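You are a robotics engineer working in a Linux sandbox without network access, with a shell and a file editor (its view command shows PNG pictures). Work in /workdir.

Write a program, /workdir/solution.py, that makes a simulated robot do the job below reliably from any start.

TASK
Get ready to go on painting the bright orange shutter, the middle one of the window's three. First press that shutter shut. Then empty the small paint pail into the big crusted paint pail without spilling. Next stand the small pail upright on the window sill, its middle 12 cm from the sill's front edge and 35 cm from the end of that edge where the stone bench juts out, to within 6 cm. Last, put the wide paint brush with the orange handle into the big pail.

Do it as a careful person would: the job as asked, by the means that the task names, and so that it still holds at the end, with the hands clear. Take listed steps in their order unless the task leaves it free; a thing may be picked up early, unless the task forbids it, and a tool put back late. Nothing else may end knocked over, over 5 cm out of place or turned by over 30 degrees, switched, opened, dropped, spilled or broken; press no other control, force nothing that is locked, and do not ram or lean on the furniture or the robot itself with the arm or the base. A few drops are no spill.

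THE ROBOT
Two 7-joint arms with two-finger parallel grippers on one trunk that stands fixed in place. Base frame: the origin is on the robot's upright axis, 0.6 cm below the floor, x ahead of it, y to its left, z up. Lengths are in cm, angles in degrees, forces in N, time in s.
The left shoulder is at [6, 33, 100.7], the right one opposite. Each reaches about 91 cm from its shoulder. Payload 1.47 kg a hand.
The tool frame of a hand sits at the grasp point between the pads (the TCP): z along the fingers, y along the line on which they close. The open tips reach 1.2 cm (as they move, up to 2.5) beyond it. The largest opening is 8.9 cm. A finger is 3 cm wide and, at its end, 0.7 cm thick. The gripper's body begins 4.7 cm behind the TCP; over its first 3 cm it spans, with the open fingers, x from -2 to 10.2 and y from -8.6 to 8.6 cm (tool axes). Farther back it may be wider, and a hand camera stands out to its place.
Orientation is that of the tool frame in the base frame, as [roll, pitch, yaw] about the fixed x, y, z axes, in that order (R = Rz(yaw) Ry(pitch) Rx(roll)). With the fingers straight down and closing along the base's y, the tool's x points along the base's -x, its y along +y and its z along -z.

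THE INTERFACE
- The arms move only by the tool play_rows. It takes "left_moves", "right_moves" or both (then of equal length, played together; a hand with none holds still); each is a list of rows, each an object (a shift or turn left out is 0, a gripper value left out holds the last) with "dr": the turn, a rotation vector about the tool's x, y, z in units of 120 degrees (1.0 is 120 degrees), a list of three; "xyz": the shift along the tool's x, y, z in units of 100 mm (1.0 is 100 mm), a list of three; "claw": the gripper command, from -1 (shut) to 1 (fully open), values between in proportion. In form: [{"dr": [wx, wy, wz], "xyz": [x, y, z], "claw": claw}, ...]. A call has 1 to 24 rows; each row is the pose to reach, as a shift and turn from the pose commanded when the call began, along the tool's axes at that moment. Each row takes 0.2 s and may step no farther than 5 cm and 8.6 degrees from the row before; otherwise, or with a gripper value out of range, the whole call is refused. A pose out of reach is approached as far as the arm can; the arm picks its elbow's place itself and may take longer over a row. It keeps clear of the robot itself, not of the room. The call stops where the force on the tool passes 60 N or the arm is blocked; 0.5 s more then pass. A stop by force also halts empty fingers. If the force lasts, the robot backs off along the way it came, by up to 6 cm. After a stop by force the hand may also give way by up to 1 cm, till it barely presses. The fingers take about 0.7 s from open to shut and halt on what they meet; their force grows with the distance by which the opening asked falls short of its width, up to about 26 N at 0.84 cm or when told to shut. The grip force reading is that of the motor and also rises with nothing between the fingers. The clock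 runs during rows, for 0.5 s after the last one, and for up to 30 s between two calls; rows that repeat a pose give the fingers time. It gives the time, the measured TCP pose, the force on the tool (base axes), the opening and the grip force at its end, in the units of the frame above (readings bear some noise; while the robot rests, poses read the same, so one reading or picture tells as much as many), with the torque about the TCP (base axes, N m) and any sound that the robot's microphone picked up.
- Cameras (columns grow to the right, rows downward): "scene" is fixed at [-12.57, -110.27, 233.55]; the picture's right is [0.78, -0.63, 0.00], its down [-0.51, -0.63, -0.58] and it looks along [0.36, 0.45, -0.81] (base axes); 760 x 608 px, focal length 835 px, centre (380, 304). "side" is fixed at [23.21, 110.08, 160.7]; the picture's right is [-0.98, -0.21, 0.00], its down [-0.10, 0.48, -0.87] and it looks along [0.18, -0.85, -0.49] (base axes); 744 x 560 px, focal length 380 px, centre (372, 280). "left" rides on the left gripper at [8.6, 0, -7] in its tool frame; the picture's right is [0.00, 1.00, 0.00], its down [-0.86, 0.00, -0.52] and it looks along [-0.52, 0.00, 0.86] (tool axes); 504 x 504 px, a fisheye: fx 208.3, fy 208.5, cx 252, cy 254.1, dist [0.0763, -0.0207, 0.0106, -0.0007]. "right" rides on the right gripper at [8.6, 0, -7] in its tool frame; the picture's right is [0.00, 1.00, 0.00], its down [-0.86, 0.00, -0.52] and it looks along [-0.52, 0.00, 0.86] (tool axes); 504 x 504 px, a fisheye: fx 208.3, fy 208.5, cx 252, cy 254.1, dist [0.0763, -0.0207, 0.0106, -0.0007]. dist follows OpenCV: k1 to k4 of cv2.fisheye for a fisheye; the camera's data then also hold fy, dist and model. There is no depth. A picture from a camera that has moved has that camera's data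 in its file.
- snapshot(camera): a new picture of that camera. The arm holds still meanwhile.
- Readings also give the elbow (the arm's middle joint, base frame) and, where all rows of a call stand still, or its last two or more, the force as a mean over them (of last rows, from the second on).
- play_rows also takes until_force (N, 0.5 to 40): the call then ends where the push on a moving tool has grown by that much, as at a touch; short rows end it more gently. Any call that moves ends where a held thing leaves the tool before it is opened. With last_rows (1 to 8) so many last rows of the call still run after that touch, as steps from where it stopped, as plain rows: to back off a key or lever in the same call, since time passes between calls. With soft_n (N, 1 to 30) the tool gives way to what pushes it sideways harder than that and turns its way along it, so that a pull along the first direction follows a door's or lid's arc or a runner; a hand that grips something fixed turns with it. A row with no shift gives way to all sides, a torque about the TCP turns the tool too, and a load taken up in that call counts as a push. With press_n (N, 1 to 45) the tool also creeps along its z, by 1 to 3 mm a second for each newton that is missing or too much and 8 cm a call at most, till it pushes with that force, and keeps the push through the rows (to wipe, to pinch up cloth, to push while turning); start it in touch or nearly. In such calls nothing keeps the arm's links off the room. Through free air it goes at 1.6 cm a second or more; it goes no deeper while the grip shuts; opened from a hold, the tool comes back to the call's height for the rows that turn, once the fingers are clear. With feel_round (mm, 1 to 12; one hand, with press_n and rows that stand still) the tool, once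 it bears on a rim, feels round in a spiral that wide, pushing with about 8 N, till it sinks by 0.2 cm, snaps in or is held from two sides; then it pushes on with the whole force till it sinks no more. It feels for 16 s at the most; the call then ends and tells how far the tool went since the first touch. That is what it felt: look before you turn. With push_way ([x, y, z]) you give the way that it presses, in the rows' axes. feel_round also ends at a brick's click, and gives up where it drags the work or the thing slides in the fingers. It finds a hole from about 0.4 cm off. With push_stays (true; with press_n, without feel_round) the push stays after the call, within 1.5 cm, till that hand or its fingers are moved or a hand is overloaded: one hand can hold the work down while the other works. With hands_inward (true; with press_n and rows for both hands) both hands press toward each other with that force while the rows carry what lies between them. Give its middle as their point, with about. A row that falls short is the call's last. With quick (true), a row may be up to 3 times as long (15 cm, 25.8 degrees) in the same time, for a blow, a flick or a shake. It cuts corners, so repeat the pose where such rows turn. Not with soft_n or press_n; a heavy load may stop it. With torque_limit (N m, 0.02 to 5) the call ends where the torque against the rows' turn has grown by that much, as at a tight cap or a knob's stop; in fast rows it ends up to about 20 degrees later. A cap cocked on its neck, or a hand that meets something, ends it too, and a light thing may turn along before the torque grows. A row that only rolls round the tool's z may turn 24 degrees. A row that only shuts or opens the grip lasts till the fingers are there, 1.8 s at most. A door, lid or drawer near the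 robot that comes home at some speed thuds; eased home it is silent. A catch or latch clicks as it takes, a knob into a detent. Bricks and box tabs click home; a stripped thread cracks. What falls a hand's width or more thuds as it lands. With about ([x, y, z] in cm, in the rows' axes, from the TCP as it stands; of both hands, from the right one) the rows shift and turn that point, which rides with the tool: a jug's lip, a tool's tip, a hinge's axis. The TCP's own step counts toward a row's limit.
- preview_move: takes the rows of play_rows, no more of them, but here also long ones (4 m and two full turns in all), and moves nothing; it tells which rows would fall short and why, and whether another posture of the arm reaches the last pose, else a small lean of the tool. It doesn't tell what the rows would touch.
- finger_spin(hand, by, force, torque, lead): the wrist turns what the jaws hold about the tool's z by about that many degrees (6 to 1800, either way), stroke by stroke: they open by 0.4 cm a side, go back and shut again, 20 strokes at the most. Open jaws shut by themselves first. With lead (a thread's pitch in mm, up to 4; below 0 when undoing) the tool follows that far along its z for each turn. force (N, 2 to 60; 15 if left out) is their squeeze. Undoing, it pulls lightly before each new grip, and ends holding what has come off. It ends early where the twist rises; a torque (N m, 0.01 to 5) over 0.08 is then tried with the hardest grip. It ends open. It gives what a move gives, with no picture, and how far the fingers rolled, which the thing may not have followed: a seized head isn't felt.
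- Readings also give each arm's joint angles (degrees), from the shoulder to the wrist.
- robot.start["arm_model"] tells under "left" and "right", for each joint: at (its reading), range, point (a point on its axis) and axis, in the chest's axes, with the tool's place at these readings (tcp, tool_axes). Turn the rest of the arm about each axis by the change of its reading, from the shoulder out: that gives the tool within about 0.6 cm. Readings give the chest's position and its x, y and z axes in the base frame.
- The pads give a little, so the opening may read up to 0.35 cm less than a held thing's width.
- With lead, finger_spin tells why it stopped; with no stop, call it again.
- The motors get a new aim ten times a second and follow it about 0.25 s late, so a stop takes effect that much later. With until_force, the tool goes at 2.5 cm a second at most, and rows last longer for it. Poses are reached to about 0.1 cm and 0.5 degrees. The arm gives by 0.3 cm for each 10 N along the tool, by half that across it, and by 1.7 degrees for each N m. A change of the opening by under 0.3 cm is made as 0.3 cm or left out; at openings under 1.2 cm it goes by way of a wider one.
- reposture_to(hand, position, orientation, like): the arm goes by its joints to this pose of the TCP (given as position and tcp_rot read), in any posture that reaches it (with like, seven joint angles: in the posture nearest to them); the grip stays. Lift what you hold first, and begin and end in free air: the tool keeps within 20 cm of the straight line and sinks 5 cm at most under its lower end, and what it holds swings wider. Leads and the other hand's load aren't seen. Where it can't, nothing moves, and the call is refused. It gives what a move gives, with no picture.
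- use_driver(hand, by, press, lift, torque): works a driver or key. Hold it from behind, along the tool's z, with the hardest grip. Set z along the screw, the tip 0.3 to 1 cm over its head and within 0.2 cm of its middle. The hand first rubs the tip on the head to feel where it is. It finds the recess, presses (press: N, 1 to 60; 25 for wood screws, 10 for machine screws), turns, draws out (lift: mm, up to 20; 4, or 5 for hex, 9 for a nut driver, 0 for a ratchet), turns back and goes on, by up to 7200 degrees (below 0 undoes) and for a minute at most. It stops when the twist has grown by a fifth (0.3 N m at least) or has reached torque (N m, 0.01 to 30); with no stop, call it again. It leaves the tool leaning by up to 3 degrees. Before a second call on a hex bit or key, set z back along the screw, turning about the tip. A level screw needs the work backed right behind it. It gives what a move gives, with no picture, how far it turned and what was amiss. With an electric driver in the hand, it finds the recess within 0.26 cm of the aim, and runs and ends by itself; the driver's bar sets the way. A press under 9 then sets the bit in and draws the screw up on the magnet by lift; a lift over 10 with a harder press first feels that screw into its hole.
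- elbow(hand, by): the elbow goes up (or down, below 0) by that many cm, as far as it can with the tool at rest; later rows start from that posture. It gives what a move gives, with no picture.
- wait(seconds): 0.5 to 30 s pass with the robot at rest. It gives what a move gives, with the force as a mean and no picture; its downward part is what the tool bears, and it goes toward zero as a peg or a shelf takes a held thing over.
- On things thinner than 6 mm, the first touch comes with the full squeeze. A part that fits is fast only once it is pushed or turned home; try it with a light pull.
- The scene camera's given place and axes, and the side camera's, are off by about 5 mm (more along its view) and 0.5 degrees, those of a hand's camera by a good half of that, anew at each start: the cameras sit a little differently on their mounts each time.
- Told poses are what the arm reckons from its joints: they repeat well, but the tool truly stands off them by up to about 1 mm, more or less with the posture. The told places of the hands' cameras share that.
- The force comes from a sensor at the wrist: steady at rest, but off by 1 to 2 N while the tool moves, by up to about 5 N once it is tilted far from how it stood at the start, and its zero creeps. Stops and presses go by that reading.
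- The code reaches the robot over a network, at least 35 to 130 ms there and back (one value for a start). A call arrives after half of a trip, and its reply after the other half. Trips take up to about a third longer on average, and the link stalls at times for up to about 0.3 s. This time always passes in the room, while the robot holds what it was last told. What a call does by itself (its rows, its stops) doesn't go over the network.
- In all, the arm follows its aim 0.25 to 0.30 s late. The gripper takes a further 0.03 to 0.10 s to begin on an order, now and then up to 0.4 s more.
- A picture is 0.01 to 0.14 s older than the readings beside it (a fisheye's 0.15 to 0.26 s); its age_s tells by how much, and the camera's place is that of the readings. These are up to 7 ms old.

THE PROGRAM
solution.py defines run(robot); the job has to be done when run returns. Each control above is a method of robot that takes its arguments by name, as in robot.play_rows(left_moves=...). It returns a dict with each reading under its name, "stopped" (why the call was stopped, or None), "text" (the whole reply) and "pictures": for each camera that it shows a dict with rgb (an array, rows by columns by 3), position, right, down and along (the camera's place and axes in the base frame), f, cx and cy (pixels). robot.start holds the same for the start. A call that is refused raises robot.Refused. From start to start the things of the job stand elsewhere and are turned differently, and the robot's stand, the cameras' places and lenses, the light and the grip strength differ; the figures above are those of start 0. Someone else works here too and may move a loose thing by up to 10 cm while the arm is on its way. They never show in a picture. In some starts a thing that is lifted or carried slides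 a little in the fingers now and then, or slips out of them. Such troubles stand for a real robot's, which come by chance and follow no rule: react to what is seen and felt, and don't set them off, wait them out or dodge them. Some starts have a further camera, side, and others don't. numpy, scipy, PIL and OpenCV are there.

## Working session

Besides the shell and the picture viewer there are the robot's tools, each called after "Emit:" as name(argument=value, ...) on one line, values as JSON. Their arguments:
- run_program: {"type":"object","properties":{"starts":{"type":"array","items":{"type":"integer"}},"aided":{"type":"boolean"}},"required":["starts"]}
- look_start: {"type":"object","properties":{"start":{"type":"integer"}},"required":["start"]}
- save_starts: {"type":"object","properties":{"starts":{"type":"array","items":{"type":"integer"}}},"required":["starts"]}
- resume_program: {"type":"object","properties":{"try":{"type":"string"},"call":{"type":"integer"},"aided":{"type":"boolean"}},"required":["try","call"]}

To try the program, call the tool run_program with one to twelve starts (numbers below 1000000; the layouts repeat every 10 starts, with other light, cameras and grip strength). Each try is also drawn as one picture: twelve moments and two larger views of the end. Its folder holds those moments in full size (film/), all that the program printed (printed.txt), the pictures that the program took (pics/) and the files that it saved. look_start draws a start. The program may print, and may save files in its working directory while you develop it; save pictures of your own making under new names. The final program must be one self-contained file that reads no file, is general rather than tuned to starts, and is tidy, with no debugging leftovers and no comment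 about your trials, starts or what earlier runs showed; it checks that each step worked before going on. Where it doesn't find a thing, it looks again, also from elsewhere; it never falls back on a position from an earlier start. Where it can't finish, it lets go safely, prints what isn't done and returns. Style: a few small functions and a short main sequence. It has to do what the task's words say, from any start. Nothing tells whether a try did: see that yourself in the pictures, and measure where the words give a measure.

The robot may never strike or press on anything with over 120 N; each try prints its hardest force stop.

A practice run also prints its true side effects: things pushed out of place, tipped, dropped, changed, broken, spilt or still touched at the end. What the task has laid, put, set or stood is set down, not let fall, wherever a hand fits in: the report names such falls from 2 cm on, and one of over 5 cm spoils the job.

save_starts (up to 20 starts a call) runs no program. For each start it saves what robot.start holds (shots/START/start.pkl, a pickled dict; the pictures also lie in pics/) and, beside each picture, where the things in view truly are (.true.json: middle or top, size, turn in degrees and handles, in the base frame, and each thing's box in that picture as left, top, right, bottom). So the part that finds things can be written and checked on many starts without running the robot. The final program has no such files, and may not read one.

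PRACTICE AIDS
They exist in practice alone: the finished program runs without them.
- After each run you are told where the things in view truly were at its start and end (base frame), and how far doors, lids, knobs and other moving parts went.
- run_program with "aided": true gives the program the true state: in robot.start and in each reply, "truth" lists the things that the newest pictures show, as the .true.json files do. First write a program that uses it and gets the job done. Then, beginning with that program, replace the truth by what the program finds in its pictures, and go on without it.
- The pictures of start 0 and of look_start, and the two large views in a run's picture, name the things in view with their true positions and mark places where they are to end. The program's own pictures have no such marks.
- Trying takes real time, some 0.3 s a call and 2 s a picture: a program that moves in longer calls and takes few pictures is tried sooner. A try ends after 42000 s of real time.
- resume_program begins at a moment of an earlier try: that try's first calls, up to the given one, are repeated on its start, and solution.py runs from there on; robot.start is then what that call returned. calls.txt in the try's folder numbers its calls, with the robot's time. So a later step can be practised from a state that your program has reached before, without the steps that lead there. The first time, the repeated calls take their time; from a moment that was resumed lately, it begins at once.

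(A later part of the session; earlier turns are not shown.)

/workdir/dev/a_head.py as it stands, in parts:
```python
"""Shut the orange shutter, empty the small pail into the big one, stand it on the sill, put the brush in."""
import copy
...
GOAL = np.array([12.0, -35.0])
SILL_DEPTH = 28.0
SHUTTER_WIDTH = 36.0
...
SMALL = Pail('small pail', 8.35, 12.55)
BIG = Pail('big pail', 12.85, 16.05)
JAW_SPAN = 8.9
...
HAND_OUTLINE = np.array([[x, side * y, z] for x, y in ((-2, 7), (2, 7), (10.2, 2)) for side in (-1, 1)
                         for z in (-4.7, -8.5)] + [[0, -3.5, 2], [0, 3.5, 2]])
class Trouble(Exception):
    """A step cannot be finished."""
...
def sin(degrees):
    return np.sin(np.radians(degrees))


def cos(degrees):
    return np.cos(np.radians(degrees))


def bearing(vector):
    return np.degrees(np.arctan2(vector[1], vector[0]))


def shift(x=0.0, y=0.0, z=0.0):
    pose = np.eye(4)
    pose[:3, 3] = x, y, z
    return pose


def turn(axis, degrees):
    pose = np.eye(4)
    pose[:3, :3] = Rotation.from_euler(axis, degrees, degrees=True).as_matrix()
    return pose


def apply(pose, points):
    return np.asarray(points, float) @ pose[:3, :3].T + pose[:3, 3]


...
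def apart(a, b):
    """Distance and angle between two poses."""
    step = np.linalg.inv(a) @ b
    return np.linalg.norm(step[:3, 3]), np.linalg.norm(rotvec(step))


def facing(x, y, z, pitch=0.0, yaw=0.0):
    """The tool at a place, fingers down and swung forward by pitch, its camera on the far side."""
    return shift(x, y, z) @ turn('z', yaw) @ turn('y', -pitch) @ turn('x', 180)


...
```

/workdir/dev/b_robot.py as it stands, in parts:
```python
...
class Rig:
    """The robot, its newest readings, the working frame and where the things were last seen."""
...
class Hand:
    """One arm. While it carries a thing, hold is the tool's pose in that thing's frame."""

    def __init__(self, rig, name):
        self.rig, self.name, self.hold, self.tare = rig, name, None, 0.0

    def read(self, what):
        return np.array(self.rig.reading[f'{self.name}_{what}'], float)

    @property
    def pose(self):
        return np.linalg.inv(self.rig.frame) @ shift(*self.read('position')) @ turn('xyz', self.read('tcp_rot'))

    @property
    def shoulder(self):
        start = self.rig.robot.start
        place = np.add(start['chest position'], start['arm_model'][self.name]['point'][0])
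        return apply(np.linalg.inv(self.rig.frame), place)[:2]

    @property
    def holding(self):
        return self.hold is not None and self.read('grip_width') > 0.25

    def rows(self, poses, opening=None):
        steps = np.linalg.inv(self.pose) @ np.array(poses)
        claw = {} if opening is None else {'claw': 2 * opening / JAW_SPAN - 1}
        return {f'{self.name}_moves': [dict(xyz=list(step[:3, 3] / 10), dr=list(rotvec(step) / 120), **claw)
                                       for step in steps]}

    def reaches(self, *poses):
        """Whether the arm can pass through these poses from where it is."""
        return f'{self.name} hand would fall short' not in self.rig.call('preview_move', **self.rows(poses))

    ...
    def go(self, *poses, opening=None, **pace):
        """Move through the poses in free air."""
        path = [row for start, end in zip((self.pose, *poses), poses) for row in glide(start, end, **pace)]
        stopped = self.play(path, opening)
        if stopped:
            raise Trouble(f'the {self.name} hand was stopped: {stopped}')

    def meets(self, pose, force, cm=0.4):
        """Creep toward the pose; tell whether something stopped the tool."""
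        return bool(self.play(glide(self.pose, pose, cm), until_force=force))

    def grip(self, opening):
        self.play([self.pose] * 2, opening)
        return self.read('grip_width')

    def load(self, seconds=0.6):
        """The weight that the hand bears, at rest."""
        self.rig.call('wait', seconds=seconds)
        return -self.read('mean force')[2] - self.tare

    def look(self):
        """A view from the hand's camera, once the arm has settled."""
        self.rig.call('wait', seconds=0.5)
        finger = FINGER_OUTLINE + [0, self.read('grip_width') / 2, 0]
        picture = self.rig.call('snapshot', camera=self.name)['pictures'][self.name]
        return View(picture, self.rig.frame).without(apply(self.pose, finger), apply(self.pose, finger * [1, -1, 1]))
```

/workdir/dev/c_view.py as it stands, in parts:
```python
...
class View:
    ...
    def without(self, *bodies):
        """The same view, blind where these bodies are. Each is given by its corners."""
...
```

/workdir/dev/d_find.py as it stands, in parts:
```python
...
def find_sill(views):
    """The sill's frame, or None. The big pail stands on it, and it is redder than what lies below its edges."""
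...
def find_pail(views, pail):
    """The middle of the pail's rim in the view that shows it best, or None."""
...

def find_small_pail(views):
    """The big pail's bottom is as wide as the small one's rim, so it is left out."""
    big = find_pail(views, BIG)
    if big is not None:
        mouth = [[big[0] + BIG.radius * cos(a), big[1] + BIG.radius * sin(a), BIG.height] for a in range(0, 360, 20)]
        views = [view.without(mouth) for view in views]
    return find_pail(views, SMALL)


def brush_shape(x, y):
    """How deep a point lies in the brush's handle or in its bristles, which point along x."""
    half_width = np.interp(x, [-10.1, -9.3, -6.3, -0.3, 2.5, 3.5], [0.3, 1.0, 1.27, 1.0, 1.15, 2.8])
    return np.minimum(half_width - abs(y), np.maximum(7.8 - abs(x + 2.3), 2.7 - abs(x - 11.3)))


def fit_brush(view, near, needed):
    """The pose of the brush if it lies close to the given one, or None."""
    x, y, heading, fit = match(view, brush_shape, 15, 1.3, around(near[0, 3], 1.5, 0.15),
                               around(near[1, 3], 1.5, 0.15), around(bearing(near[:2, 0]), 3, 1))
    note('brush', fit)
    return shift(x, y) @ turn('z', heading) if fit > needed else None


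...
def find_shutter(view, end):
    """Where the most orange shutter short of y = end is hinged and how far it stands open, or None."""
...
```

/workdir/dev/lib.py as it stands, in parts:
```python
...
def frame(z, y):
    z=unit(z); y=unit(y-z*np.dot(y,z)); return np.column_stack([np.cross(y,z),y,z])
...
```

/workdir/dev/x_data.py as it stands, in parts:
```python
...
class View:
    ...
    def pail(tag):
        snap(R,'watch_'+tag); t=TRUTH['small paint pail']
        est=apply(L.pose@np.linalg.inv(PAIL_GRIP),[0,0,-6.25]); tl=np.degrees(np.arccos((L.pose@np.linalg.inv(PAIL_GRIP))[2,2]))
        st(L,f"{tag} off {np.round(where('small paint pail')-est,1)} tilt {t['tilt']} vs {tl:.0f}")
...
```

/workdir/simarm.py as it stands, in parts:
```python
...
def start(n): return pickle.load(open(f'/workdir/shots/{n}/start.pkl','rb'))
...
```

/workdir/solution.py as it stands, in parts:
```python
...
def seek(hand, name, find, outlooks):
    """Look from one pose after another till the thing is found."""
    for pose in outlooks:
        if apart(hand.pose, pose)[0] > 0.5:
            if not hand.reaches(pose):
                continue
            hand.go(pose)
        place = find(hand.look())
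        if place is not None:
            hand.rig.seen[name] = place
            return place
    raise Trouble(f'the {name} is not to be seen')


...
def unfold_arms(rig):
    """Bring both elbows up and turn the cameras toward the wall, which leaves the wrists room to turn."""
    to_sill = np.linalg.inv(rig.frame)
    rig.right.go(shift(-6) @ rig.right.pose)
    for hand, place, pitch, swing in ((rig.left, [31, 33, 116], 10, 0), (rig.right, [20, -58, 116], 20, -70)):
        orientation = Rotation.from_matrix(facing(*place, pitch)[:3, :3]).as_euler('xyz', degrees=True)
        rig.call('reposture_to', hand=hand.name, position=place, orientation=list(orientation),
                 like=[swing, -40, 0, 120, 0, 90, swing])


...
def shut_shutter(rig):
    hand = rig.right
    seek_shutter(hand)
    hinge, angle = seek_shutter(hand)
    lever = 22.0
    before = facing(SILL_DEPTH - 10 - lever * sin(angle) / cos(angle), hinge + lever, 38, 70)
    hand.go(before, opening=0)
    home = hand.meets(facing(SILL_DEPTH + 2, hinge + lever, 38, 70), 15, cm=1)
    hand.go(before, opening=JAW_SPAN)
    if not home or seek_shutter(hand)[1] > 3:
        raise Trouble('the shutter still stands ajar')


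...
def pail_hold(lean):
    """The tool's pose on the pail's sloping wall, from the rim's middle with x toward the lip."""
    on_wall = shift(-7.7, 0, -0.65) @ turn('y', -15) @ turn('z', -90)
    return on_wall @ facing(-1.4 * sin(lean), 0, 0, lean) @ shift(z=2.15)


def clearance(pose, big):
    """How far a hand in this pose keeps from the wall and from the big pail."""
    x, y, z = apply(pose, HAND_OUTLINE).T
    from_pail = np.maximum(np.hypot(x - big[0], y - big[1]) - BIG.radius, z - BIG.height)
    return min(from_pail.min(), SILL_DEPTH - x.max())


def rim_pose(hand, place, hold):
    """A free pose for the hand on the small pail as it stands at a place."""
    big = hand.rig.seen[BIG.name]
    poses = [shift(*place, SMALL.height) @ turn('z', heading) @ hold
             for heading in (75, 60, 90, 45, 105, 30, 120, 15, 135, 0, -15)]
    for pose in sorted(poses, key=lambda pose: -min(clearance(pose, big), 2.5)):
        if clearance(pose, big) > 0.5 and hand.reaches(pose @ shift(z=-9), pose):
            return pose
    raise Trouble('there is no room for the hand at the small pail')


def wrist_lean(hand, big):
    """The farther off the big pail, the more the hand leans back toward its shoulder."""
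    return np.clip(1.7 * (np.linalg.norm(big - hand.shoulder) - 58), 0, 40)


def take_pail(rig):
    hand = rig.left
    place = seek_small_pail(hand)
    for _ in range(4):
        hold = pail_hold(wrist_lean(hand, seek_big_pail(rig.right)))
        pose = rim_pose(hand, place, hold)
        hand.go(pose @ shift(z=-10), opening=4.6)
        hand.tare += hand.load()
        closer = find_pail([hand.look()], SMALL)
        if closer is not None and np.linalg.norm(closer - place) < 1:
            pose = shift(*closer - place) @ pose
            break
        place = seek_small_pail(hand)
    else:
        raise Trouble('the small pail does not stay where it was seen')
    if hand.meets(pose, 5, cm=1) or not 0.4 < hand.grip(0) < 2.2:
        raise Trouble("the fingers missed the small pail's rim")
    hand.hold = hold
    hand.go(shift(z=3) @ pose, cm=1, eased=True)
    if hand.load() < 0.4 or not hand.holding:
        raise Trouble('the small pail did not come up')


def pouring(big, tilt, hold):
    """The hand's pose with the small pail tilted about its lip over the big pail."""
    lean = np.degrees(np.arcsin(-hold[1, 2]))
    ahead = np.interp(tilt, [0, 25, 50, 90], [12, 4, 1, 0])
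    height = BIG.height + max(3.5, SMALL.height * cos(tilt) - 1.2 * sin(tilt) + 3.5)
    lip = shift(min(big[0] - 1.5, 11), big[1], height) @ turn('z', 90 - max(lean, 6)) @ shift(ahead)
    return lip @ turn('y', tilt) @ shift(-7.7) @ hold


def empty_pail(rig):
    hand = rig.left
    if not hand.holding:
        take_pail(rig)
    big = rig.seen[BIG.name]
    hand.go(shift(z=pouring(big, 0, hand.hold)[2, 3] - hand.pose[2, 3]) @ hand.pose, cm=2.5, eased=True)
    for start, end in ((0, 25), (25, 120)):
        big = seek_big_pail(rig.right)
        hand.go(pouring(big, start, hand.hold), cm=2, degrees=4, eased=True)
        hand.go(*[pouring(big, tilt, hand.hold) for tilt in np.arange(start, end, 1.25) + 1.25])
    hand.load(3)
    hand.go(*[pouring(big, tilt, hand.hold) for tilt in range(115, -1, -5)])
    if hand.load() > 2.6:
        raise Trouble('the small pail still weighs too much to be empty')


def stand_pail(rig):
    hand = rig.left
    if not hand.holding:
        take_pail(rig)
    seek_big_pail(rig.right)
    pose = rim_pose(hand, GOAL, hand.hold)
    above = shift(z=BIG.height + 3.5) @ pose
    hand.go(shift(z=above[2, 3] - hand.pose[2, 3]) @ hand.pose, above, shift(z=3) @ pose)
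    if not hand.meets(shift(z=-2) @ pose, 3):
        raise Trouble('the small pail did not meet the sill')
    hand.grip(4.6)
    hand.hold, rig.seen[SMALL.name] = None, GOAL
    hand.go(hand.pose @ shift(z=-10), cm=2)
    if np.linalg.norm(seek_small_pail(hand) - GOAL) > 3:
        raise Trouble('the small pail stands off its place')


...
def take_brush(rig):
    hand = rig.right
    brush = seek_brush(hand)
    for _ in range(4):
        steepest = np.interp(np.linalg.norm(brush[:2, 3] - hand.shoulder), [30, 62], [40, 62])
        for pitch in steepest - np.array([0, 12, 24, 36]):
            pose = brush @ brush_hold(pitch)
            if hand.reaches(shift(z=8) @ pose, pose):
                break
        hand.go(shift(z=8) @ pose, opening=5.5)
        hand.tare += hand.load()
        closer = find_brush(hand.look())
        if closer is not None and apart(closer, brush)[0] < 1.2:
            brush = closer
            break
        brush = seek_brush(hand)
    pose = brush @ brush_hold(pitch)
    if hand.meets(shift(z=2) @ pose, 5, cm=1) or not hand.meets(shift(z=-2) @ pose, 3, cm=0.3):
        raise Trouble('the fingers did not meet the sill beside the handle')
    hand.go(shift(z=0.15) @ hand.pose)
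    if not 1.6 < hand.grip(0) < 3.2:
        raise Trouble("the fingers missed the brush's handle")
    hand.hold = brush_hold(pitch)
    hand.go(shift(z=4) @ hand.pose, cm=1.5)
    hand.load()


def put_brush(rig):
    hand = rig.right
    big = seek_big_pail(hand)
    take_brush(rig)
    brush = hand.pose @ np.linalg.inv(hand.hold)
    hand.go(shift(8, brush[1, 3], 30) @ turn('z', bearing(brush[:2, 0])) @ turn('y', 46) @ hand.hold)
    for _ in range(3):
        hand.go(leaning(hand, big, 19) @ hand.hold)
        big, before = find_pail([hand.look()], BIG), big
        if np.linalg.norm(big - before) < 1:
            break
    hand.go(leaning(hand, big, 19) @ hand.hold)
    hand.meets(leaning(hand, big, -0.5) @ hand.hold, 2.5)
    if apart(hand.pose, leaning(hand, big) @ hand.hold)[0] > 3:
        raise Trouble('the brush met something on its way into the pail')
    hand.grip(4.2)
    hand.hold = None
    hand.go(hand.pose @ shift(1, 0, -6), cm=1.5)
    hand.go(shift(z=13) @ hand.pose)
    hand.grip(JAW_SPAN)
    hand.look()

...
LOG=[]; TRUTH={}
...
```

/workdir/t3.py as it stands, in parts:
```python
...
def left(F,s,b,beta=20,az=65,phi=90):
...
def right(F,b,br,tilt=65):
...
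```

View /workdir/v/m.png

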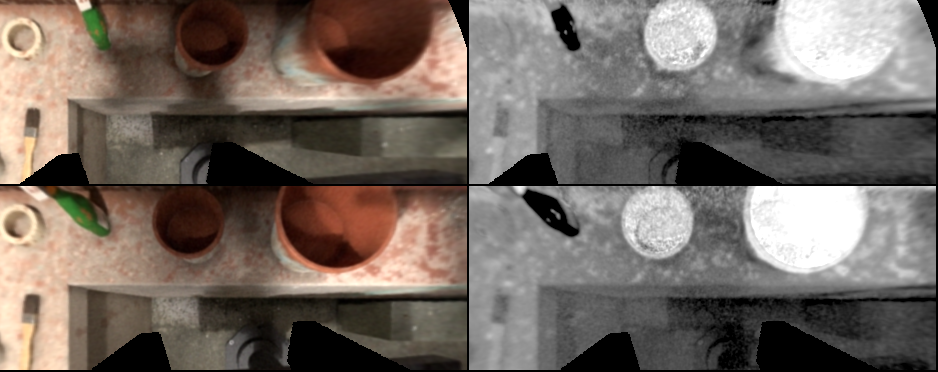

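```bash
cd /workdir && cat > dev/e_steps.py <<'E'


# ---------------------------------------------------------------- looking for things

def seek(hand, name, find, outlooks):
    """Look from one pose after another till the thing is found."""
    for pose in filter(hand.reaches, outlooks):
        place = find(hand.look(pose))
        if place is not None:
            hand.rig.seen[name] = place
            return place
    raise Trouble(f'the {name} is not to be seen')


def along_sill(hand, asides, x=5, z=38):
    return [facing(x, hand.shoulder[1] + aside, z, 22) for aside in asides]


def seek_sill(hand, **where):
    for asides in ((28, 8, -12), (-22, -2, 18, 34)):
        sill = find_sill([hand.look(pose) for pose in along_sill(hand, asides, **where)])
        if sill is not None:
            return sill
    raise Trouble('the sill is not to be seen')


def seek_small_pail(hand):
    close = []
    if SMALL.name in hand.rig.seen:
        x, y = hand.rig.seen[SMALL.name]
        close = [facing(x - 8, y + aside, height, 15) for aside, height in ((0, 30), (-10, 36), (10, 36))]
    return seek(hand, SMALL.name, find_small_pail, close + along_sill(hand, (-12, 16, -36)))


def seek_big_pail(hand):
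    """Once its place is known, it is watched from beside it, out of the other hand's way."""
    outlooks = along_sill(hand, (-12, -36, 16))
    if BIG.name in hand.rig.seen:
        x, y = hand.rig.seen[BIG.name]
        outlooks = [facing(x - 10, y - 30, 38, 40, 55), facing(x - 6, y - 38, 44, 45, 70),
                    facing(x - 14, y - 26, 30, 50, 40)]
    return seek(hand, BIG.name, lambda view: find_pail([view], BIG), outlooks)


def seek_shutter(hand):
    seen = hand.rig.seen
    middle = seen['shutter'][0] + SHUTTER_WIDTH / 2 if 'shutter' in seen else hand.shoulder[1] - 30
    return seek(hand, 'shutter', lambda view: find_shutter(view, seen[BIG.name][1] - 20),
                [facing(0, middle + aside, 36, 42) for aside in (0, -15, 15, -30)])


def seek_brush(hand):
    seen = hand.rig.seen
    first = seen['brush'][1, 3] if 'brush' in seen else seen['shutter'][0] + SHUTTER_WIDTH / 2
    along = [first, *np.arange(seen[BIG.name][1] - 22, seen['shutter'][0] - 10, -20)]
    return seek(hand, 'brush', find_brush, [facing(5, y, 28, 22) for y in along])


def unfold_arms(rig):
    """Bring both elbows up and turn the cameras toward the wall, which leaves the wrists room to turn."""
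    rig.right.go(shift(18 - rig.right.pose[0, 3]) @ rig.right.pose)
    for hand, place, pitch, swing in ((rig.left, [31, 33, 116], 10, 0), (rig.right, [20, -58, 116], 20, -70)):
        orientation = Rotation.from_matrix(facing(*place, pitch)[:3, :3]).as_euler('xyz', degrees=True)
        rig.call('reposture_to', hand=hand.name, position=place, orientation=list(orientation),
                 like=[swing, -40, 0, 120, 0, 90, swing])


def survey(rig):
    """Find the sill, first from close to the robot and then from right above it, and the pails on it."""
    rig.frame, rig.seen = np.eye(4), {}
    unfold_arms(rig)
    rig.left.grip(0)
    rig.frame = seek_sill(rig.left, x=33, z=116)
    rig.frame = rig.frame @ seek_sill(rig.left)
    seek_big_pail(rig.left)
    seek_small_pail(rig.left)


# ---------------------------------------------------------------- the shutter

def shut_shutter(rig):
    hand = rig.right
    seek_shutter(hand)
    hinge, angle = seek_shutter(hand)
    lever = 22.0
    before = facing(SILL_DEPTH - 10 - lever * sin(angle) / cos(angle), hinge + lever, 38, 70)
    hand.go(before, opening=0)
    home = hand.meets(facing(SILL_DEPTH + 2, hinge + lever, 38, 70), 15, cm=1)
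    hand.go(before, opening=JAW_SPAN)
    if not home or seek_shutter(hand)[1] > 3:
        raise Trouble('the shutter still stands ajar')


# ---------------------------------------------------------------- the small pail

def pail_hold(lean):
    """The tool's pose on the pail's sloping wall, from the rim's middle with x toward the lip."""
    on_wall = shift(-7.7, 0, -0.65) @ turn('y', -15) @ turn('z', -90)
    return on_wall @ facing(-1.4 * sin(lean), 0, 0, lean) @ shift(z=2.15)


def clearance(pose, big):
    """How far a hand in this pose keeps from the wall and from the big pail."""
    x, y, z = apply(pose, HAND_OUTLINE).T
    from_pail = np.maximum(np.hypot(x - big[0], y - big[1]) - BIG.radius, z - BIG.height)
    return min(from_pail.min(), SILL_DEPTH - x.max())


def first_free(hand, poses):
    """The first of these poses in which the hand has room and that it reaches with some to spare."""
    big = hand.rig.seen[BIG.name]
    for pose in sorted(poses, key=lambda pose: -min(clearance(pose, big), 2.5)):
        if clearance(pose, big) > 0.5 and hand.reaches(pose @ shift(z=-10), pose, shift(-1, 0, -1) @ pose):
            return pose
    raise Trouble(f'there is no room for the {hand.name} hand')


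def rim_pose(hand, place, hold):
    """A free pose for the hand on the small pail as it stands at a place."""
    return first_free(hand, [shift(*place, SMALL.height) @ turn('z', heading) @ hold
                             for heading in (75, 60, 90, 45, 105, 30, 120, 15, 135, 0, -15)])


def wrist_lean(hand, big):
    """The farther off the big pail, the more the hand leans back toward its shoulder."""
    return np.clip(1.7 * (np.linalg.norm(big - hand.shoulder) - 58), 0, 40)


def take_pail(rig):
    hand = rig.left
    place = seek_small_pail(hand)
    hold = pail_hold(wrist_lean(hand, seek_big_pail(rig.right)))
    pose = rim_pose(hand, place, hold)
    hand.go(pose @ shift(z=-10), opening=4.6)
    hand.tare += hand.load()
    closer = find_pail([hand.look()], SMALL)
    if closer is None or np.linalg.norm(closer - place) > 1.2:
        raise Trouble('the small pail is no longer where it was seen')
    if hand.meets(shift(*closer - place) @ pose, 5, cm=1) or not 0.4 < hand.grip(0) < 2.2:
        raise Trouble("the fingers missed the small pail's rim")
    hand.hold = hold
    hand.go(shift(z=1.5) @ hand.pose, cm=0.6, eased=True)
    if hand.load() < 0.4 or not hand.holding:
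        raise Trouble('the small pail did not come up')


def pouring(big, tilt, hold):
    """The hand's pose with the small pail tilted about its lip over the big pail."""
    lean = np.degrees(np.arcsin(-hold[1, 2]))
    ahead = np.interp(tilt, [0, 25, 50, 90], [12, 4, 1, 0])
    height = BIG.height + max(3.5, (SMALL.height + 1) * cos(tilt) - 1.2 * sin(tilt) + 3.5)
    lip = shift(min(big[0] - 1.5, 11), big[1], height) @ turn('z', 90 - max(lean, 6)) @ shift(ahead)
    return lip @ turn('y', tilt) @ shift(-7.7) @ hold


def tilt_of(pose):
    return np.degrees(np.arccos(np.clip(pose[2, 2], -1, 1)))


def tilt_pail(hand, tilt, pace):
    """Tilt the small pail over the big one, by so many degrees a row."""
    now = tilt_of(hand.held)
    tilts = np.linspace(now, tilt, int(abs(tilt - now) / pace) + 2)[1:]
    hand.go(*[pouring(hand.rig.seen[BIG.name], between, hand.hold) for between in tilts])


def empty_pail(rig):
    hand = rig.left
    take_pail(rig)
    hand.go(hand.at_height(pouring(rig.seen[BIG.name], 0, hand.hold)[2, 3]), cm=2.5, eased=True)
    for _ in range(2):
        hand.go(pouring(seek_big_pail(rig.right), 0, hand.hold), cm=2, degrees=4, eased=True)
    tilt_pail(hand, 20, 1.25)
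    rig.right.look()
    tilt_pail(hand, 120, 1.25)
    hand.load(3)
    tilt_pail(hand, 0, 5)
    if hand.load() > 2.6:
        raise Trouble('the small pail still weighs too much to be empty')


def set_pail_down(hand, place):
    if tilt_of(hand.held) > 3:
        tilt_pail(hand, 0, 3)
    pose = rim_pose(hand, place, hand.hold)
    height = max(hand.pose[2, 3], pose[2, 3])
    hand.go(shift(z=height - pose[2, 3]) @ pose, shift(z=min(height - pose[2, 3], 4.5)) @ pose, cm=3, eased=True)
    if not hand.meets(shift(z=-2) @ pose, max(hand.load(), 0) + 2):
        raise Trouble('the small pail did not meet the sill')
    hand.release(4.6)
    hand.rig.seen[SMALL.name] = place
    hand.go(hand.pose @ shift(z=-10), cm=2)


def stand_pail(rig):
    hand = rig.left
    if not hand.holding:
        take_pail(rig)
        hand.go(shift(z=BIG.height + 3) @ hand.pose)
    seek_big_pail(rig.right)
    set_pail_down(hand, GOAL)
    if np.linalg.norm(seek_small_pail(hand) - GOAL) > 3:
        raise Trouble('the small pail stands off its place')


# ---------------------------------------------------------------- the brush

def brush_hold(pitch):
    """The tool's pose on the handle's neck, from the sill under the brush with x toward the bristles."""
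    return facing(np.interp(pitch, [0, 40, 62], [-1.4, -0.1, 1.0]), 0, 0.2, pitch) @ shift(1.5, 0, -2.35)


def leaning(big, raised=0.0):
    """The brush's pose as it leans in the big pail, its handle toward the right arm."""
    return shift(*big, 1.2 + raised) @ turn('z', 50) @ shift(6.0) @ turn('y', 46) @ shift(-14.3)


def take_brush(hand):
    brush = seek_brush(hand)
    flattest = np.interp(np.linalg.norm(brush[:2, 3] - hand.shoulder), [30, 62], [40, 62])
    hold = np.linalg.inv(brush) @ first_free(hand, [brush @ brush_hold(flattest - less) for less in (0, 12, 24, 36)])
    for back, height in ((5, 6), (0, 2.5)):
        hand.go(shift(z=height) @ brush @ hold @ shift(z=-back), opening=5.5)
        brush = fit_brush(hand.look(), brush, 0.35)
        if brush is None:
            raise Trouble('the brush is no longer where it was seen')
    hand.tare += hand.load()
    hand.go(shift(z=2.5) @ brush @ hold)
    if not hand.meets(shift(z=-2) @ brush @ hold, 3, cm=0.3):
        raise Trouble('the fingers did not meet the sill beside the handle')
    hand.go(shift(z=0.15) @ hand.pose)
    if not 1.6 < hand.grip(0) < 3.2:
        raise Trouble("the fingers missed the brush's handle")
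    hand.hold = hold
    hand.go(shift(z=4) @ hand.pose, cm=1.5)
    hand.load()


def put_brush(rig):
    hand = rig.right
    big = seek_big_pail(hand)
    take_brush(hand)
    hand.go(shift(8, hand.held[1, 3], 30) @ turn('z', bearing(hand.held[:2, 0])) @ turn('y', 46) @ hand.hold)
    big = seek(hand, BIG.name, lambda view: find_pail([view], BIG),
               [shift(0, aside) @ leaning(big, raised) @ hand.hold for aside, raised in ((0, 19), (-12, 24), (8, 24))])
    hand.go(leaning(big, 19) @ hand.hold)
    hand.meets(leaning(big, -0.5) @ hand.hold, 2.5)
    if apart(hand.held, leaning(big))[0] > 3:
        raise Trouble('the brush met something on its way into the pail')
    hand.release(4.2)
    hand.go(hand.pose @ shift(1, 0, -6), cm=1.5)
    hand.go(shift(z=13) @ hand.pose)
    hand.grip(JAW_SPAN)
    hand.look()


def lay_brush_down(hand):
    pose = hand.rig.seen['brush'] @ hand.hold
    hand.go(hand.at_height(32), shift(z=30) @ pose, shift(z=6) @ pose)
    hand.meets(shift(z=-2) @ pose, 3)
    hand.release(5.5)


# ---------------------------------------------------------------- the job

def free_hands(rig):
    """Put back what the hands hold, open them and lift them clear."""
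    if rig.left.holding:
        set_pail_down(rig.left, rig.seen[SMALL.name])
    if rig.right.holding:
        lay_brush_down(rig.right)
    for hand in (rig.left, rig.right):
        hand.release(max(hand.read('grip_width'), 4.6))
        if hand.pose[2, 3] < 26:
            hand.go(hand.pose @ shift(z=-5), cm=2)
            hand.go(hand.at_height(30))


def succeeds(step, rig, attempts=4):
    for _ in range(attempts):
        try:
            step(rig)
            return True
        except Trouble as trouble:
            print(f'{step.__name__}: {trouble}')
            free_hands(rig)
    return False


def run(robot):
    rig = Rig(robot)
    to_do = [(survey, 'find the sill and the pails'), (shut_shutter, 'shut the orange shutter'),
             (empty_pail, 'empty the small pail'), (stand_pail, 'stand the small pail in its place'),
             (put_brush, 'put the brush into the big pail')]
    try:
        while to_do and succeeds(to_do[0][0], rig):
            to_do.pop(0)
    except Trouble as trouble:
        print(f'The hands cannot be cleared: {trouble}')
    print('Not done: ' + ', '.join(words for _, words in to_do) if to_do else 'All done.')
E
python - <<'E'
p='/workdir/dev/b_robot.py'; s=open(p).read()
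s=s.replace('''    def rows(self, poses''','''    @property
    def held(self):
        return self.pose @ np.linalg.inv(self.hold)

    def at_height(self, z):
        return shift(z=z - self.pose[2, 3]) @ self.pose

    def rows(self, poses''')
s=s.replace('''    def load(self''','''    def release(self, opening):
        self.hold = None
        self.grip(opening)

    def load(self''')
s=s.replace("{'claw': 2 * opening / JAW_SPAN - 1}","{'claw': min(2 * opening / JAW_SPAN - 1, 1.0)}")
s=s.replace('''    def look(self):
        """A view from the hand's camera, once the arm has settled."""
''','''    def look(self, pose=None):
        """A view from the hand's camera, from here or from a pose, once the arm has settled."""
        if pose is not None and max(apart(self.pose, pose)) > 0.5:
            self.go(pose)
''')
open(p,'w').write(s)
p='/workdir/dev/d_find.py'; s=open(p).read()
a=s.index('def find_small_pail'); b=s.index('def brush_shape')
s=s[:a]+'''def find_small_pail(view):
    """The big pail's bottom is as wide as the small one's rim, so it is left out."""
    big = find_pail([view], BIG)
    if big is not None:
        view = view.without([apply(shift(*big, BIG.height) @ turn('z', angle), [BIG.radius, 0, 0])
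                             for angle in range(0, 360, 20)])
    return find_pail([view], SMALL)


'''+s[b:]
open(p,'w').write(s)
E
cat > dev/x_log.py <<'E'


import pickle, inspect, builtins
TRUTH={}; LOG=[]; _out=[]; LAST=['left']; RIG=[]; REL={}
def trace(*a): _out.append(' '.join(str(x) for x in a))
def print(*a): trace('!!',*a); builtins.print(*a)
def note(*a): trace('      note',*[round(float(x),2) if not isinstance(x,str) else x for x in a])
def caller():
    f=inspect.currentframe().f_back.f_back; n=[]
    while f:
        if f.f_globals is globals() and f.f_code.co_name not in ('call','look','seek','<lambda>','<listcomp>','run','play','go','succeeds','<module>'): n.append(f.f_code.co_name)
        f=f.f_back
    return '/'.join(n[::-1])
def loc(F,p): return apply(np.linalg.inv(F),p)
_call=Rig.call
def call(self,control,**a):
    RIG[:]=[self]
    r=_call(self,control,**a)
    for t in r.get('truth') or []:
        o=TRUTH.get(t['name']); H={'small paint pail':self.left,'wide paint brush':self.right}.get(t['name'])
        if H is not None and H.hold is not None:
            rel=loc(self.frame@H.pose,t['centre']); old=REL.get(H.name)
            if old is None: REL[H.name]=rel; trace('      held',t['name'],rel.round(1))
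            elif np.linalg.norm(rel-old)>0.6: print('slid',caller(),t['name'],(rel-old).round(1),t.get('tilt')); REL[H.name]=rel
        else:
            if H is not None: REL.pop(H.name,None)
            if o and 'centre' in t and 'shutter' not in t['name'] and np.linalg.norm(np.subtract(o['centre'],t['centre']))>0.7: (trace if 'release' in caller() else print)('moved',caller(),t['name'],loc(self.frame,o['centre']).round(1),'->',loc(self.frame,t['centre']).round(1),t.get('tilt'),o.get('yaw'),t.get('yaw'))
        TRUTH[t['name']]=t
    if control=='snapshot':
        LOG.append((caller(),{c:dict(p) for c,p in r['pictures'].items()},dict(TRUTH),{**{k:v for k,v in self.reading.items() if k not in('pictures','text','truth','arm_model')},'frame':self.frame,'seen':dict(self.seen),'hold':getattr(self,a['camera']).hold}))
        trace('      look',len(LOG)-1)
    if control=='preview_move' and 'short' in r['text']: trace('   preview',caller(),r['text'][:200])
    if control in('play_rows','reposture_to') or control=='wait' and a['seconds']>0.5:
        h=a.get('hand') or ('left' if 'left_moves' in a else 'right' if 'right_moves' in a else LAST[0]); LAST[0]=h; H=getattr(self,h)
        trace(f"{r['time']:6.1f} {caller()} {h[0]}",np.round(H.pose[:3,3],1).tolist(),'F',r.get(h+'_mean force',r[h+'_ft_force']),'w',r[h+'_grip_width'],'q',np.round(r[h+'_joint angles']).astype(int).tolist(),(r['stopped'] or '')[:90],[l for l in r['text'].split('\n') if 'short' in l or 'sound' in l] or '')
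    return r
Rig.call=call
_seek=seek
def seek(hand,name,find,outlooks):
    p=_seek(hand,name,find,outlooks); F=hand.rig.frame
    t=TRUTH.get({'small pail':'small paint pail','big pail':'crusted paint pail','brush':'wide paint brush'}.get(name))
    if t:
        e=(p[:2,3] if name=='brush' else p)-loc(F,t['centre'])[:2]
        (print if np.linalg.norm(e)>1.5 else trace)('      seen',name,'err',e.round(1))
    return p
_run=run
def run(robot):
    for t in robot.start.get('truth') or []: TRUTH[t['name']]=t
    try: _run(robot)
    finally:
        open('trace.txt','w').write('\n'.join(_out)); pickle.dump((LOG,{}),open('log.pkl','wb'))
E
cat > build.sh <<'E'
cd /workdir; cat dev/a_head.py dev/b_robot.py dev/c_view.py dev/d_find.py dev/e_steps.py dev/x_log.py > solution.py; python -m py_compile solution.py
E
sh build.sh; df -h /workdir | tail -1; du -sh runs
```

```text
/dev/vda        252G  2.0G   80G   3% /
510M	runs
```

Emit:
run_program(starts=[20,8,26,4], aided=true)

```text
start 20: the program ran to its end; ended at 191 s after 131 calls; force stops 0; side effects: none; picture: runs/010_start20/film.png
truly, at the start (base frame, cm): orange shutter middle [60.7, -79.3, 129.8], turned to 13.0 degrees (shut 0.0, open 100.0); small paint pail middle [57.2, 27.8, 78.9], turned 40.0 degrees; crusted paint pail middle [55.2, -4.1, 80.7], turned 85.0 degrees; wide window sill top [58.0, 34.4, 72.6], turned -94.0 degrees; wide paint brush middle [42.9, -72.6, 73.5], turned 24.0 degrees
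truly, at the end (base frame, cm): orange shutter middle [64.9, -79.5, 129.8], turned to -0.0 degrees (shut 0.0, open 100.0); small paint pail middle [56.9, 30.7, 78.9], turned 37.0 degrees; crusted paint pail middle [55.2, -4.1, 80.7], turned 85.0 degrees; wide window sill top [58.0, 34.4, 72.6], turned -94.0 degrees; wide paint brush middle [53.2, -6.4, 82.3], turned 46.0 degrees; bristles middle [60.0, 0.6, 75.2], turned to -0.9 degrees (shut 0.0, open 28.0); dull red shutter foot bolt middle [66.7, -21.8, 78.4], slid to 2.5 (shut 2.5, open 0.0); water spray bottle trigger middle [68.2, 56.7, 90.7], turned to -0.0 degrees (shut 0.0, open 20.0); water spray bottle middle [65.2, 55.9, 83.9], turned -164.0 degrees; dull red shutter middle [68.2, -37.5, 129.7], turned to 0.0 degrees (shut 0.0, open 100.0)
truly, parts that move: orange shutter turns from 0 (shut) to 100 (open) degrees: 13 at the start, -0 to 13 on the way, -0 at the end; water spray bottle trigger turns from 0 (shut) to 20 (open) degrees: -0 at the start, -0 to -0 on the way, -0 at the end; bristles turns from 0 (shut) to 28 (open) degrees: 0.2 at the start, -2.3 to 0.3 on the way, -0.9 at the end; orange shutter foot bolt slides from 25 (shut) to 0 (open) mm: 0 at the start, 0 to 0 on the way, 0 at the end; brown shutter foot bolt slides from 25 (shut) to 0 (open) mm: 0 at the start, 0 to 0 on the way, 0 at the end; dull red shutter turns from 0 (shut) to 100 (open) degrees: 0 at the start, 0 to 0 on the way, 0 at the end; dull red shutter foot bolt slides from 25 (shut) to 0 (open) mm: 25 at the start, 25 to 25 on the way, 25 at the end
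94e+02  1.000e-01] -> [ 1.540e+01 -1.536e+02  1.000e-01] 0 82.0 -54.0
moved put_brush/take_brush/load plaster chip [ 1.540e+01 -1.536e+02  1.000e-01] -> [  23.3 -149.3    0.6] 0 -54.0 56.0
moved put_brush/take_brush/load plaster chip [  23.3 -149.3    0.2] -> [ 2.160e+01 -1.515e+02  1.000e-01] 0 -14.0 -34.0
moved put_brush/take_brush/load plaster chip [ 2.160e+01 -1.515e+02  1.000e-01] -> [ 3.9e+00 -1.2e+02  1.0e-01] 0 -34.0 -94.0
moved put_brush/take_brush/load plaster chip [ 3.9e+00 -1.2e+02  1.0e-01] -> [ 2.140e+01 -1.531e+02  1.000e-01] 0 -94.0 38.0
moved put_brush/take_brush/load plaster chip [ 2.140e+01 -1.531e+02  1.000e-01] -> [  16.5 -120.5    0.5] 0 38.0 6.0
moved put_brush/take_brush/load plaster chip [ 1.640e+01 -1.207e+02  1.000e-01] -> [ 2.310e+01 -1.526e+02  1.000e-01] 0 -64.0 11.0
moved put_brush bristles [  17.9 -133.4    4.7] -> [  15.5 -134.7   22.3] None None None
moved put_brush plaster chip [ 2.310e+01 -1.526e+02  1.000e-01] -> [ 1.960e+01 -1.494e+02  1.000e-01] 0 11.0 82.0
moved put_brush plaster chip [ 1.960e+01 -1.494e+02  1.000e-01] -> [ 1.540e+01 -1.536e+02  1.000e-01] 0 82.0 -54.0
moved put_brush plaster chip [ 1.540e+01 -1.536e+02  1.000e-01] -> [  23.3 -149.3    0.6] 0 -54.0 56.0
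moved put_brush plaster chip [  23.3 -149.3    0.2] -> [  16.5 -120.5    0.5] 0 -14.0 6.0
moved put_brush plaster chip [  16.5 -120.5    0.5] -> [ 2.160e+01 -1.515e+02  1.000e-01] 0 6.0 -34.0
moved put_brush plaster chip [ 2.160e+01 -1.515e+02  1.000e-01] -> [ 1.640e+01 -1.207e+02  1.000e-01] 0 -34.0 -64.0
moved put_brush/reaches plaster chip [ 1.640e+01 -1.207e+02  1.000e-01] -> [ 1.960e+01 -1.494e+02  1.000e-01] 0 -64.0 82.0
moved put_brush/reaches plaster chip [ 1.960e+01 -1.494e+02  1.000e-01] -> [ 1.540e+01 -1.536e+02  1.000e-01] 0 82.0 -54.0
moved put_brush/reaches plaster chip [ 1.540e+01 -1.536e+02  1.000e-01] -> [  23.3 -149.3    0.6] 0 -54.0 56.0
moved put_brush/reaches plaster chip [  23.3 -149.3    0.2] -> [  16.5 -120.5    0.5] 0 -14.0 6.0
moved put_brush/reaches plaster chip [  16.5 -120.5    0.5] -> [ 2.160e+01 -1.515e+02  1.000e-01] 0 6.0 -34.0
moved put_brush/reaches plaster chip [ 2.160e+01 -1.515e+02  1.000e-01] -> [ 1.640e+01 -1.207e+02  1.000e-01] 0 -34.0 -64.0
moved put_brush bristles [  15.5 -134.7   22.4] -> [ 16.6 -66.5  22.9] None None None
moved put_brush/meets bristles [ 16.7 -66.   22.8] -> [ 16.7 -66.   13.3] None None None
moved put_brush/meets bristles [ 16.7 -66.   13.3] -> [ 16.8 -65.9   3.9] None None None
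All done.

start 8: the program ran to its end; ended at 112 s after 101 calls; force stops 0; side effects: none; picture: runs/010_start8/film.png
truly, at the start (base frame, cm): orange shutter middle [46.8, -62.3, 128.8], turned to 13.0 degrees (shut 0.0, open 100.0); small paint pail middle [45.2, 44.2, 77.9], turned -6.0 degrees; crusted paint pail middle [39.9, 12.5, 79.6], turned -101.0 degrees; wide window sill top [46.5, 51.4, 71.6], turned -96.0 degrees; wide paint brush middle [29.0, -55.3, 72.4], turned 22.0 degrees; dull red shutter middle [55.1, -20.6, 128.7], turned to 0.0 degrees (shut 0.0, open 100.0)
truly, at the end (base frame, cm): orange shutter middle [46.8, -62.3, 128.8], turned to 13.0 degrees (shut 0.0, open 100.0); small paint pail middle [45.2, 44.2, 77.9], turned -6.0 degrees; crusted paint pail middle [39.9, 12.5, 79.6], turned -101.0 degrees; wide window sill top [46.5, 51.4, 71.6], turned -96.0 degrees; wide paint brush middle [29.0, -55.3, 72.4], turned 22.0 degrees; dull red shutter foot bolt middle [53.9, -4.9, 77.4], slid to 2.5 (shut 2.5, open 0.0)
truly, parts that move: orange shutter turns from 0 (shut) to 100 (open) degrees: 13 at the start, 13 to 13 on the way, 13 at the end; dull red shutter turns from 0 (shut) to 100 (open) degrees: 0 at the start, 0 to 0 on the way, 0 at the end; orange shutter foot bolt slides from 25 (shut) to 0 (open) mm: 0 at the start, 0 to 0 on the way, 0 at the end; water spray bottle trigger turns from 0 (shut) to 20 (open) degrees: -0 at the start, -0 to -0 on the way, -0 at the end; dull red shutter foot bolt slides from 25 (shut) to 0 (open) mm: 25 at the start, 25 to 25 on the way, 25 at the end
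shut_shutter: the shutter is not to be seen
shut_shutter: the shutter is not to be seen
shut_shutter: the shutter is not to be seen
shut_shutter: the shutter is not to be seen
Not done: shut the orange shutter, empty the small pail, stand the small pail in its place, put the brush into the big pail

start 26: the program ran to its end; ended at 186 s after 130 calls; force stops 0; side effects: none; picture: runs/010_start26/film.png
truly, at the start (base frame, cm): orange shutter middle [60.7, -59.6, 128.5], turned to 13.0 degrees (shut 0.0, open 100.0); small paint pail middle [38.7, 39.6, 77.5], turned 52.0 degrees; crusted paint pail middle [46.1, 12.0, 79.3], turned -178.0 degrees; wide window sill top [42.4, 52.7, 71.3], turned -87.0 degrees; wide paint brush middle [42.1, -55.4, 72.1], turned 31.0 degrees
truly, at the end (base frame, cm): orange shutter middle [64.9, -59.2, 128.5], turned to -0.0 degrees (shut 0.0, open 100.0); small paint pail middle [41.3, 49.4, 77.5], turned 94.0 degrees; crusted paint pail middle [46.1, 12.0, 79.3], turned -178.0 degrees; wide window sill top [42.4, 52.7, 71.3], turned -87.0 degrees; wide paint brush middle [44.2, 9.7, 80.8], turned 50.0 degrees; bristles middle [50.4, 17.1, 73.6], turned to -0.5 degrees (shut 0.0, open 28.0); dull red shutter foot bolt middle [58.7, -1.8, 77.1], slid to 2.5 (shut 2.5, open 0.0); water spray bottle trigger middle [49.4, 76.2, 89.3], turned to -0.0 degrees (shut 0.0, open 20.0); water spray bottle middle [46.6, 74.9, 82.5], turned -157.0 degrees; dull red shutter middle [62.3, -17.1, 128.3], turned to 0.0 degrees (shut 0.0, open 100.0)
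truly, parts that move: orange shutter turns from 0 (shut) to 100 (open) degrees: 13 at the start, -0 to 13 on the way, -0 at the end; water spray bottle trigger turns from 0 (shut) to 20 (open) degrees: -0 at the start, -0 to -0 on the way, -0 at the end; orange shutter foot bolt slides from 25 (shut) to 0 (open) mm: 0 at the start, 0 to 0 on the way, 0 at the end; bristles turns from 0 (shut) to 28 (open) degrees: 0.2 at the start, -0.6 to 0.3 on the way, -0.5 at the end; brown shutter foot bolt slides from 25 (shut) to 0 (open) mm: 0 at the start, 0 to 0 on the way, 0 at the end; dull red shutter turns from 0 (shut) to 100 (open) degrees: 0 at the start, 0 to 0 on the way, 0 at the end; dull red shutter foot bolt slides from 25 (shut) to 0 (open) mm: 25 at the start, 25 to 25 on the way, 25 at the end
] -> [  20.9 -153.6    0.5] 0 -87.0 46.0
moved put_brush/take_brush plaster chip [  20.9 -153.6    0.5] -> [  22.7 -153.2    0.5] 0 46.0 19.0
moved put_brush/take_brush plaster chip [  22.7 -153.2    0.5] -> [  16.4 -121.1    0.9] 0 19.0 13.0
moved put_brush/take_brush/load plaster chip [  16.2 -121.2    0.6] -> [  19.1 -149.9    0.5] 0 -57.0 90.0
moved put_brush/take_brush/load plaster chip [  19.1 -149.9    0.5] -> [  15.1 -154.     0.5] 0 90.0 -47.0
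moved put_brush/take_brush/load plaster chip [  15.1 -154.     0.5] -> [  23.  -149.8    1. ] 0 -47.0 63.0
moved put_brush/take_brush/load plaster chip [  22.9 -149.8    0.6] -> [  21.2 -152.1    0.5] 0 -7.0 -27.0
moved put_brush/take_brush/load plaster chip [  21.2 -152.1    0.5] -> [   3.7 -120.4    0.5] 0 -27.0 -87.0
moved put_brush/take_brush/load plaster chip [   3.7 -120.4    0.5] -> [  20.9 -153.6    0.5] 0 -87.0 46.0
moved put_brush/take_brush/load plaster chip [  20.9 -153.6    0.5] -> [  22.7 -153.2    0.5] 0 46.0 19.0
moved put_brush/take_brush/load plaster chip [  22.7 -153.2    0.5] -> [  16.4 -121.1    0.9] 0 19.0 13.0
moved put_brush bristles [  17.6 -133.8    5.1] -> [  15.7 -135.3   22.3] None None None
moved put_brush plaster chip [  16.2 -121.2    0.6] -> [  19.1 -149.9    0.5] 0 -57.0 90.0
moved put_brush plaster chip [  19.1 -149.9    0.5] -> [  15.1 -154.     0.5] 0 90.0 -47.0
moved put_brush plaster chip [  15.1 -154.     0.5] -> [  23.  -149.8    1. ] 0 -47.0 63.0
moved put_brush plaster chip [  22.9 -149.8    0.6] -> [  21.2 -152.1    0.5] 0 -7.0 -27.0
moved put_brush plaster chip [  21.2 -152.1    0.5] -> [  16.4 -121.1    0.9] 0 -27.0 13.0
moved put_brush plaster chip [  16.4 -121.1    0.9] -> [  20.9 -153.6    0.5] 0 13.0 46.0
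moved put_brush/reaches plaster chip [  20.9 -153.6    0.5] -> [  19.1 -149.9    0.5] 0 46.0 90.0
moved put_brush/reaches plaster chip [  19.1 -149.9    0.5] -> [  15.1 -154.     0.5] 0 90.0 -47.0
moved put_brush/reaches plaster chip [  15.1 -154.     0.5] -> [  23.  -149.8    1. ] 0 -47.0 63.0
moved put_brush/reaches plaster chip [  22.9 -149.8    0.6] -> [  21.2 -152.1    0.5] 0 -7.0 -27.0
moved put_brush/reaches plaster chip [  21.2 -152.1    0.5] -> [  16.4 -121.1    0.9] 0 -27.0 13.0
moved put_brush bristles [  15.7 -135.3   22.3] -> [ 17.9 -68.9  22.7] None None None
moved put_brush/meets bristles [ 18.  -68.7  22.8] -> [ 18.  -68.7  13.1] None None None
moved put_brush/meets bristles [ 18.  -68.7  13.1] -> [ 18.1 -68.6   3.6] None None None
All done.

start 4: the program ran to its end; ended at 194 s after 132 calls; force stops 0; side effects: none; picture: runs/010_start4/film.png
truly, at the start (base frame, cm): orange shutter middle [46.6, -55.3, 128.3], turned to 13.0 degrees (shut 0.0, open 100.0); small paint pail middle [45.3, 45.1, 77.3], turned 93.0 degrees; crusted paint pail middle [41.4, 9.2, 79.1], turned 30.0 degrees; wide window sill top [47.4, 58.4, 71.0], turned -96.0 degrees; wide paint brush middle [28.9, -48.0, 71.9], turned 22.0 degrees; dull red shutter middle [55.3, -13.7, 128.1], turned to 0.0 degrees (shut 0.0, open 100.0)
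truly, at the end (base frame, cm): orange shutter middle [50.7, -55.6, 128.3], turned to -0.0 degrees (shut 0.0, open 100.0); small paint pail middle [46.1, 55.5, 77.3], turned 95.0 degrees; crusted paint pail middle [41.4, 9.2, 79.1], turned 30.0 degrees; wide window sill top [47.4, 58.4, 71.0], turned -96.0 degrees; wide paint brush middle [39.2, 7.0, 80.6], turned 43.0 degrees; dull red shutter foot bolt middle [54.3, 2.0, 76.8], slid to 2.5 (shut 2.5, open 0.0); water spray bottle trigger middle [58.2, 80.4, 89.1], turned to -0.0 degrees (shut 0.0, open 20.0); water spray bottle middle [55.2, 79.7, 82.3], turned -166.0 degrees; dull red shutter middle [55.3, -13.7, 128.1], turned to 0.0 degrees (shut 0.0, open 100.0)
truly, parts that move: orange shutter turns from 0 (shut) to 100 (open) degrees: 13 at the start, -0 to 13 on the way, -0 at the end; dull red shutter turns from 0 (shut) to 100 (open) degrees: 0 at the start, 0 to 0 on the way, 0 at the end; water spray bottle trigger turns from 0 (shut) to 20 (open) degrees: -0 at the start, -0 to -0 on the way, -0 at the end; dull red shutter foot bolt slides from 25 (shut) to 0 (open) mm: 25 at the start, 25 to 25 on the way, 25 at the end; brown shutter foot bolt slides from 25 (shut) to 0 (open) mm: 0 at the start, 0 to 0 on the way, 0 at the end; orange shutter foot bolt slides from 25 (shut) to 0 (open) mm: 0 at the start, 0 to 0 on the way, 0 at the end; bristles turns from 0 (shut) to 28 (open) degrees: 0.2 at the start, -0.8 to 0.3 on the way, -0.8 at the end
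3] 0 -36.0 -16.0
moved put_brush/take_brush/load plaster chip [  23.1 -149.8   -0.3] -> [  21.2 -153.6   -0.4] 0 -16.0 36.0
moved put_brush/take_brush/load plaster chip [  21.2 -153.6   -0.4] -> [   3.7 -120.6   -0.4] 0 36.0 -96.0
moved put_brush/take_brush/load plaster chip [   3.7 -120.6   -0.4] -> [  23.  -153.1   -0.4] 0 -96.0 9.0
moved put_brush/take_brush/load plaster chip [  23.  -153.1   -0.4] -> [  16.4 -121.1   -0. ] 0 9.0 4.0
moved put_brush bristles [  17.8 -133.9    4.1] -> [  15.8 -135.5   21.8] None None None
moved put_brush plaster chip [  16.3 -121.2   -0.3] -> [  19.4 -149.9   -0.4] 0 -66.0 81.0
moved put_brush plaster chip [  19.4 -149.9   -0.4] -> [  15.3 -154.1   -0.4] 0 81.0 -56.0
moved put_brush plaster chip [  15.3 -154.1   -0.4] -> [ 2.320e+01 -1.497e+02  1.000e-01] 0 -56.0 54.0
moved put_brush plaster chip [  23.1 -149.8   -0.3] -> [  21.4 -152.    -0.4] 0 -16.0 -36.0
moved put_brush plaster chip [  21.4 -152.    -0.4] -> [  16.4 -121.1   -0. ] 0 -36.0 4.0
moved put_brush plaster chip [  16.4 -121.1   -0. ] -> [  21.2 -153.6   -0.4] 0 4.0 36.0
moved put_brush/reaches plaster chip [  21.2 -153.6   -0.4] -> [  19.4 -149.9   -0.4] 0 36.0 81.0
moved put_brush/reaches plaster chip [  19.4 -149.9   -0.4] -> [  15.3 -154.1   -0.4] 0 81.0 -56.0
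moved put_brush/reaches plaster chip [  15.3 -154.1   -0.4] -> [ 2.320e+01 -1.497e+02  1.000e-01] 0 -56.0 54.0
moved put_brush/reaches plaster chip [  23.1 -149.8   -0.3] -> [  21.4 -152.    -0.4] 0 -16.0 -36.0
moved put_brush/reaches plaster chip [  21.4 -152.    -0.4] -> [  16.4 -121.1   -0. ] 0 -36.0 4.0
moved put_brush/reaches plaster chip [  16.4 -121.1   -0. ] -> [  21.2 -153.6   -0.4] 0 4.0 36.0
moved put_brush bristles [  15.8 -135.5   21.8] -> [ 16.2 -78.3  22.3] None None None
moved put_brush plaster chip [  21.2 -153.6   -0.4] -> [  21.1 -109.2   -0.4] 0 36.0 34.0
moved put_brush plaster chip [  21.1 -109.2   -0.4] -> [  23.7 -111.1   -0.4] 0 34.0 -37.0
moved put_brush plaster chip [  23.7 -111.1   -0.4] -> [  21.1 -109.2   -0.4] 0 -37.0 34.0
moved put_brush plaster chip [  21.1 -109.2   -0.4] -> [  23.7 -111.1   -0.4] 0 34.0 -37.0
moved put_brush plaster chip [  23.7 -111.1   -0.4] -> [  22.5 -111.9   -0.4] 0 -37.0 61.0
moved put_brush bristles [ 16.2 -78.3  22.2] -> [ 15.9 -77.5  22. ] None None None
moved put_brush/meets bristles [ 15.9 -77.5  22. ] -> [ 15.9 -77.5  12.4] None None None
moved put_brush/meets bristles [ 15.9 -77.5  12.4] -> [ 16.  -77.4   2.9] None None None
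All done.
```

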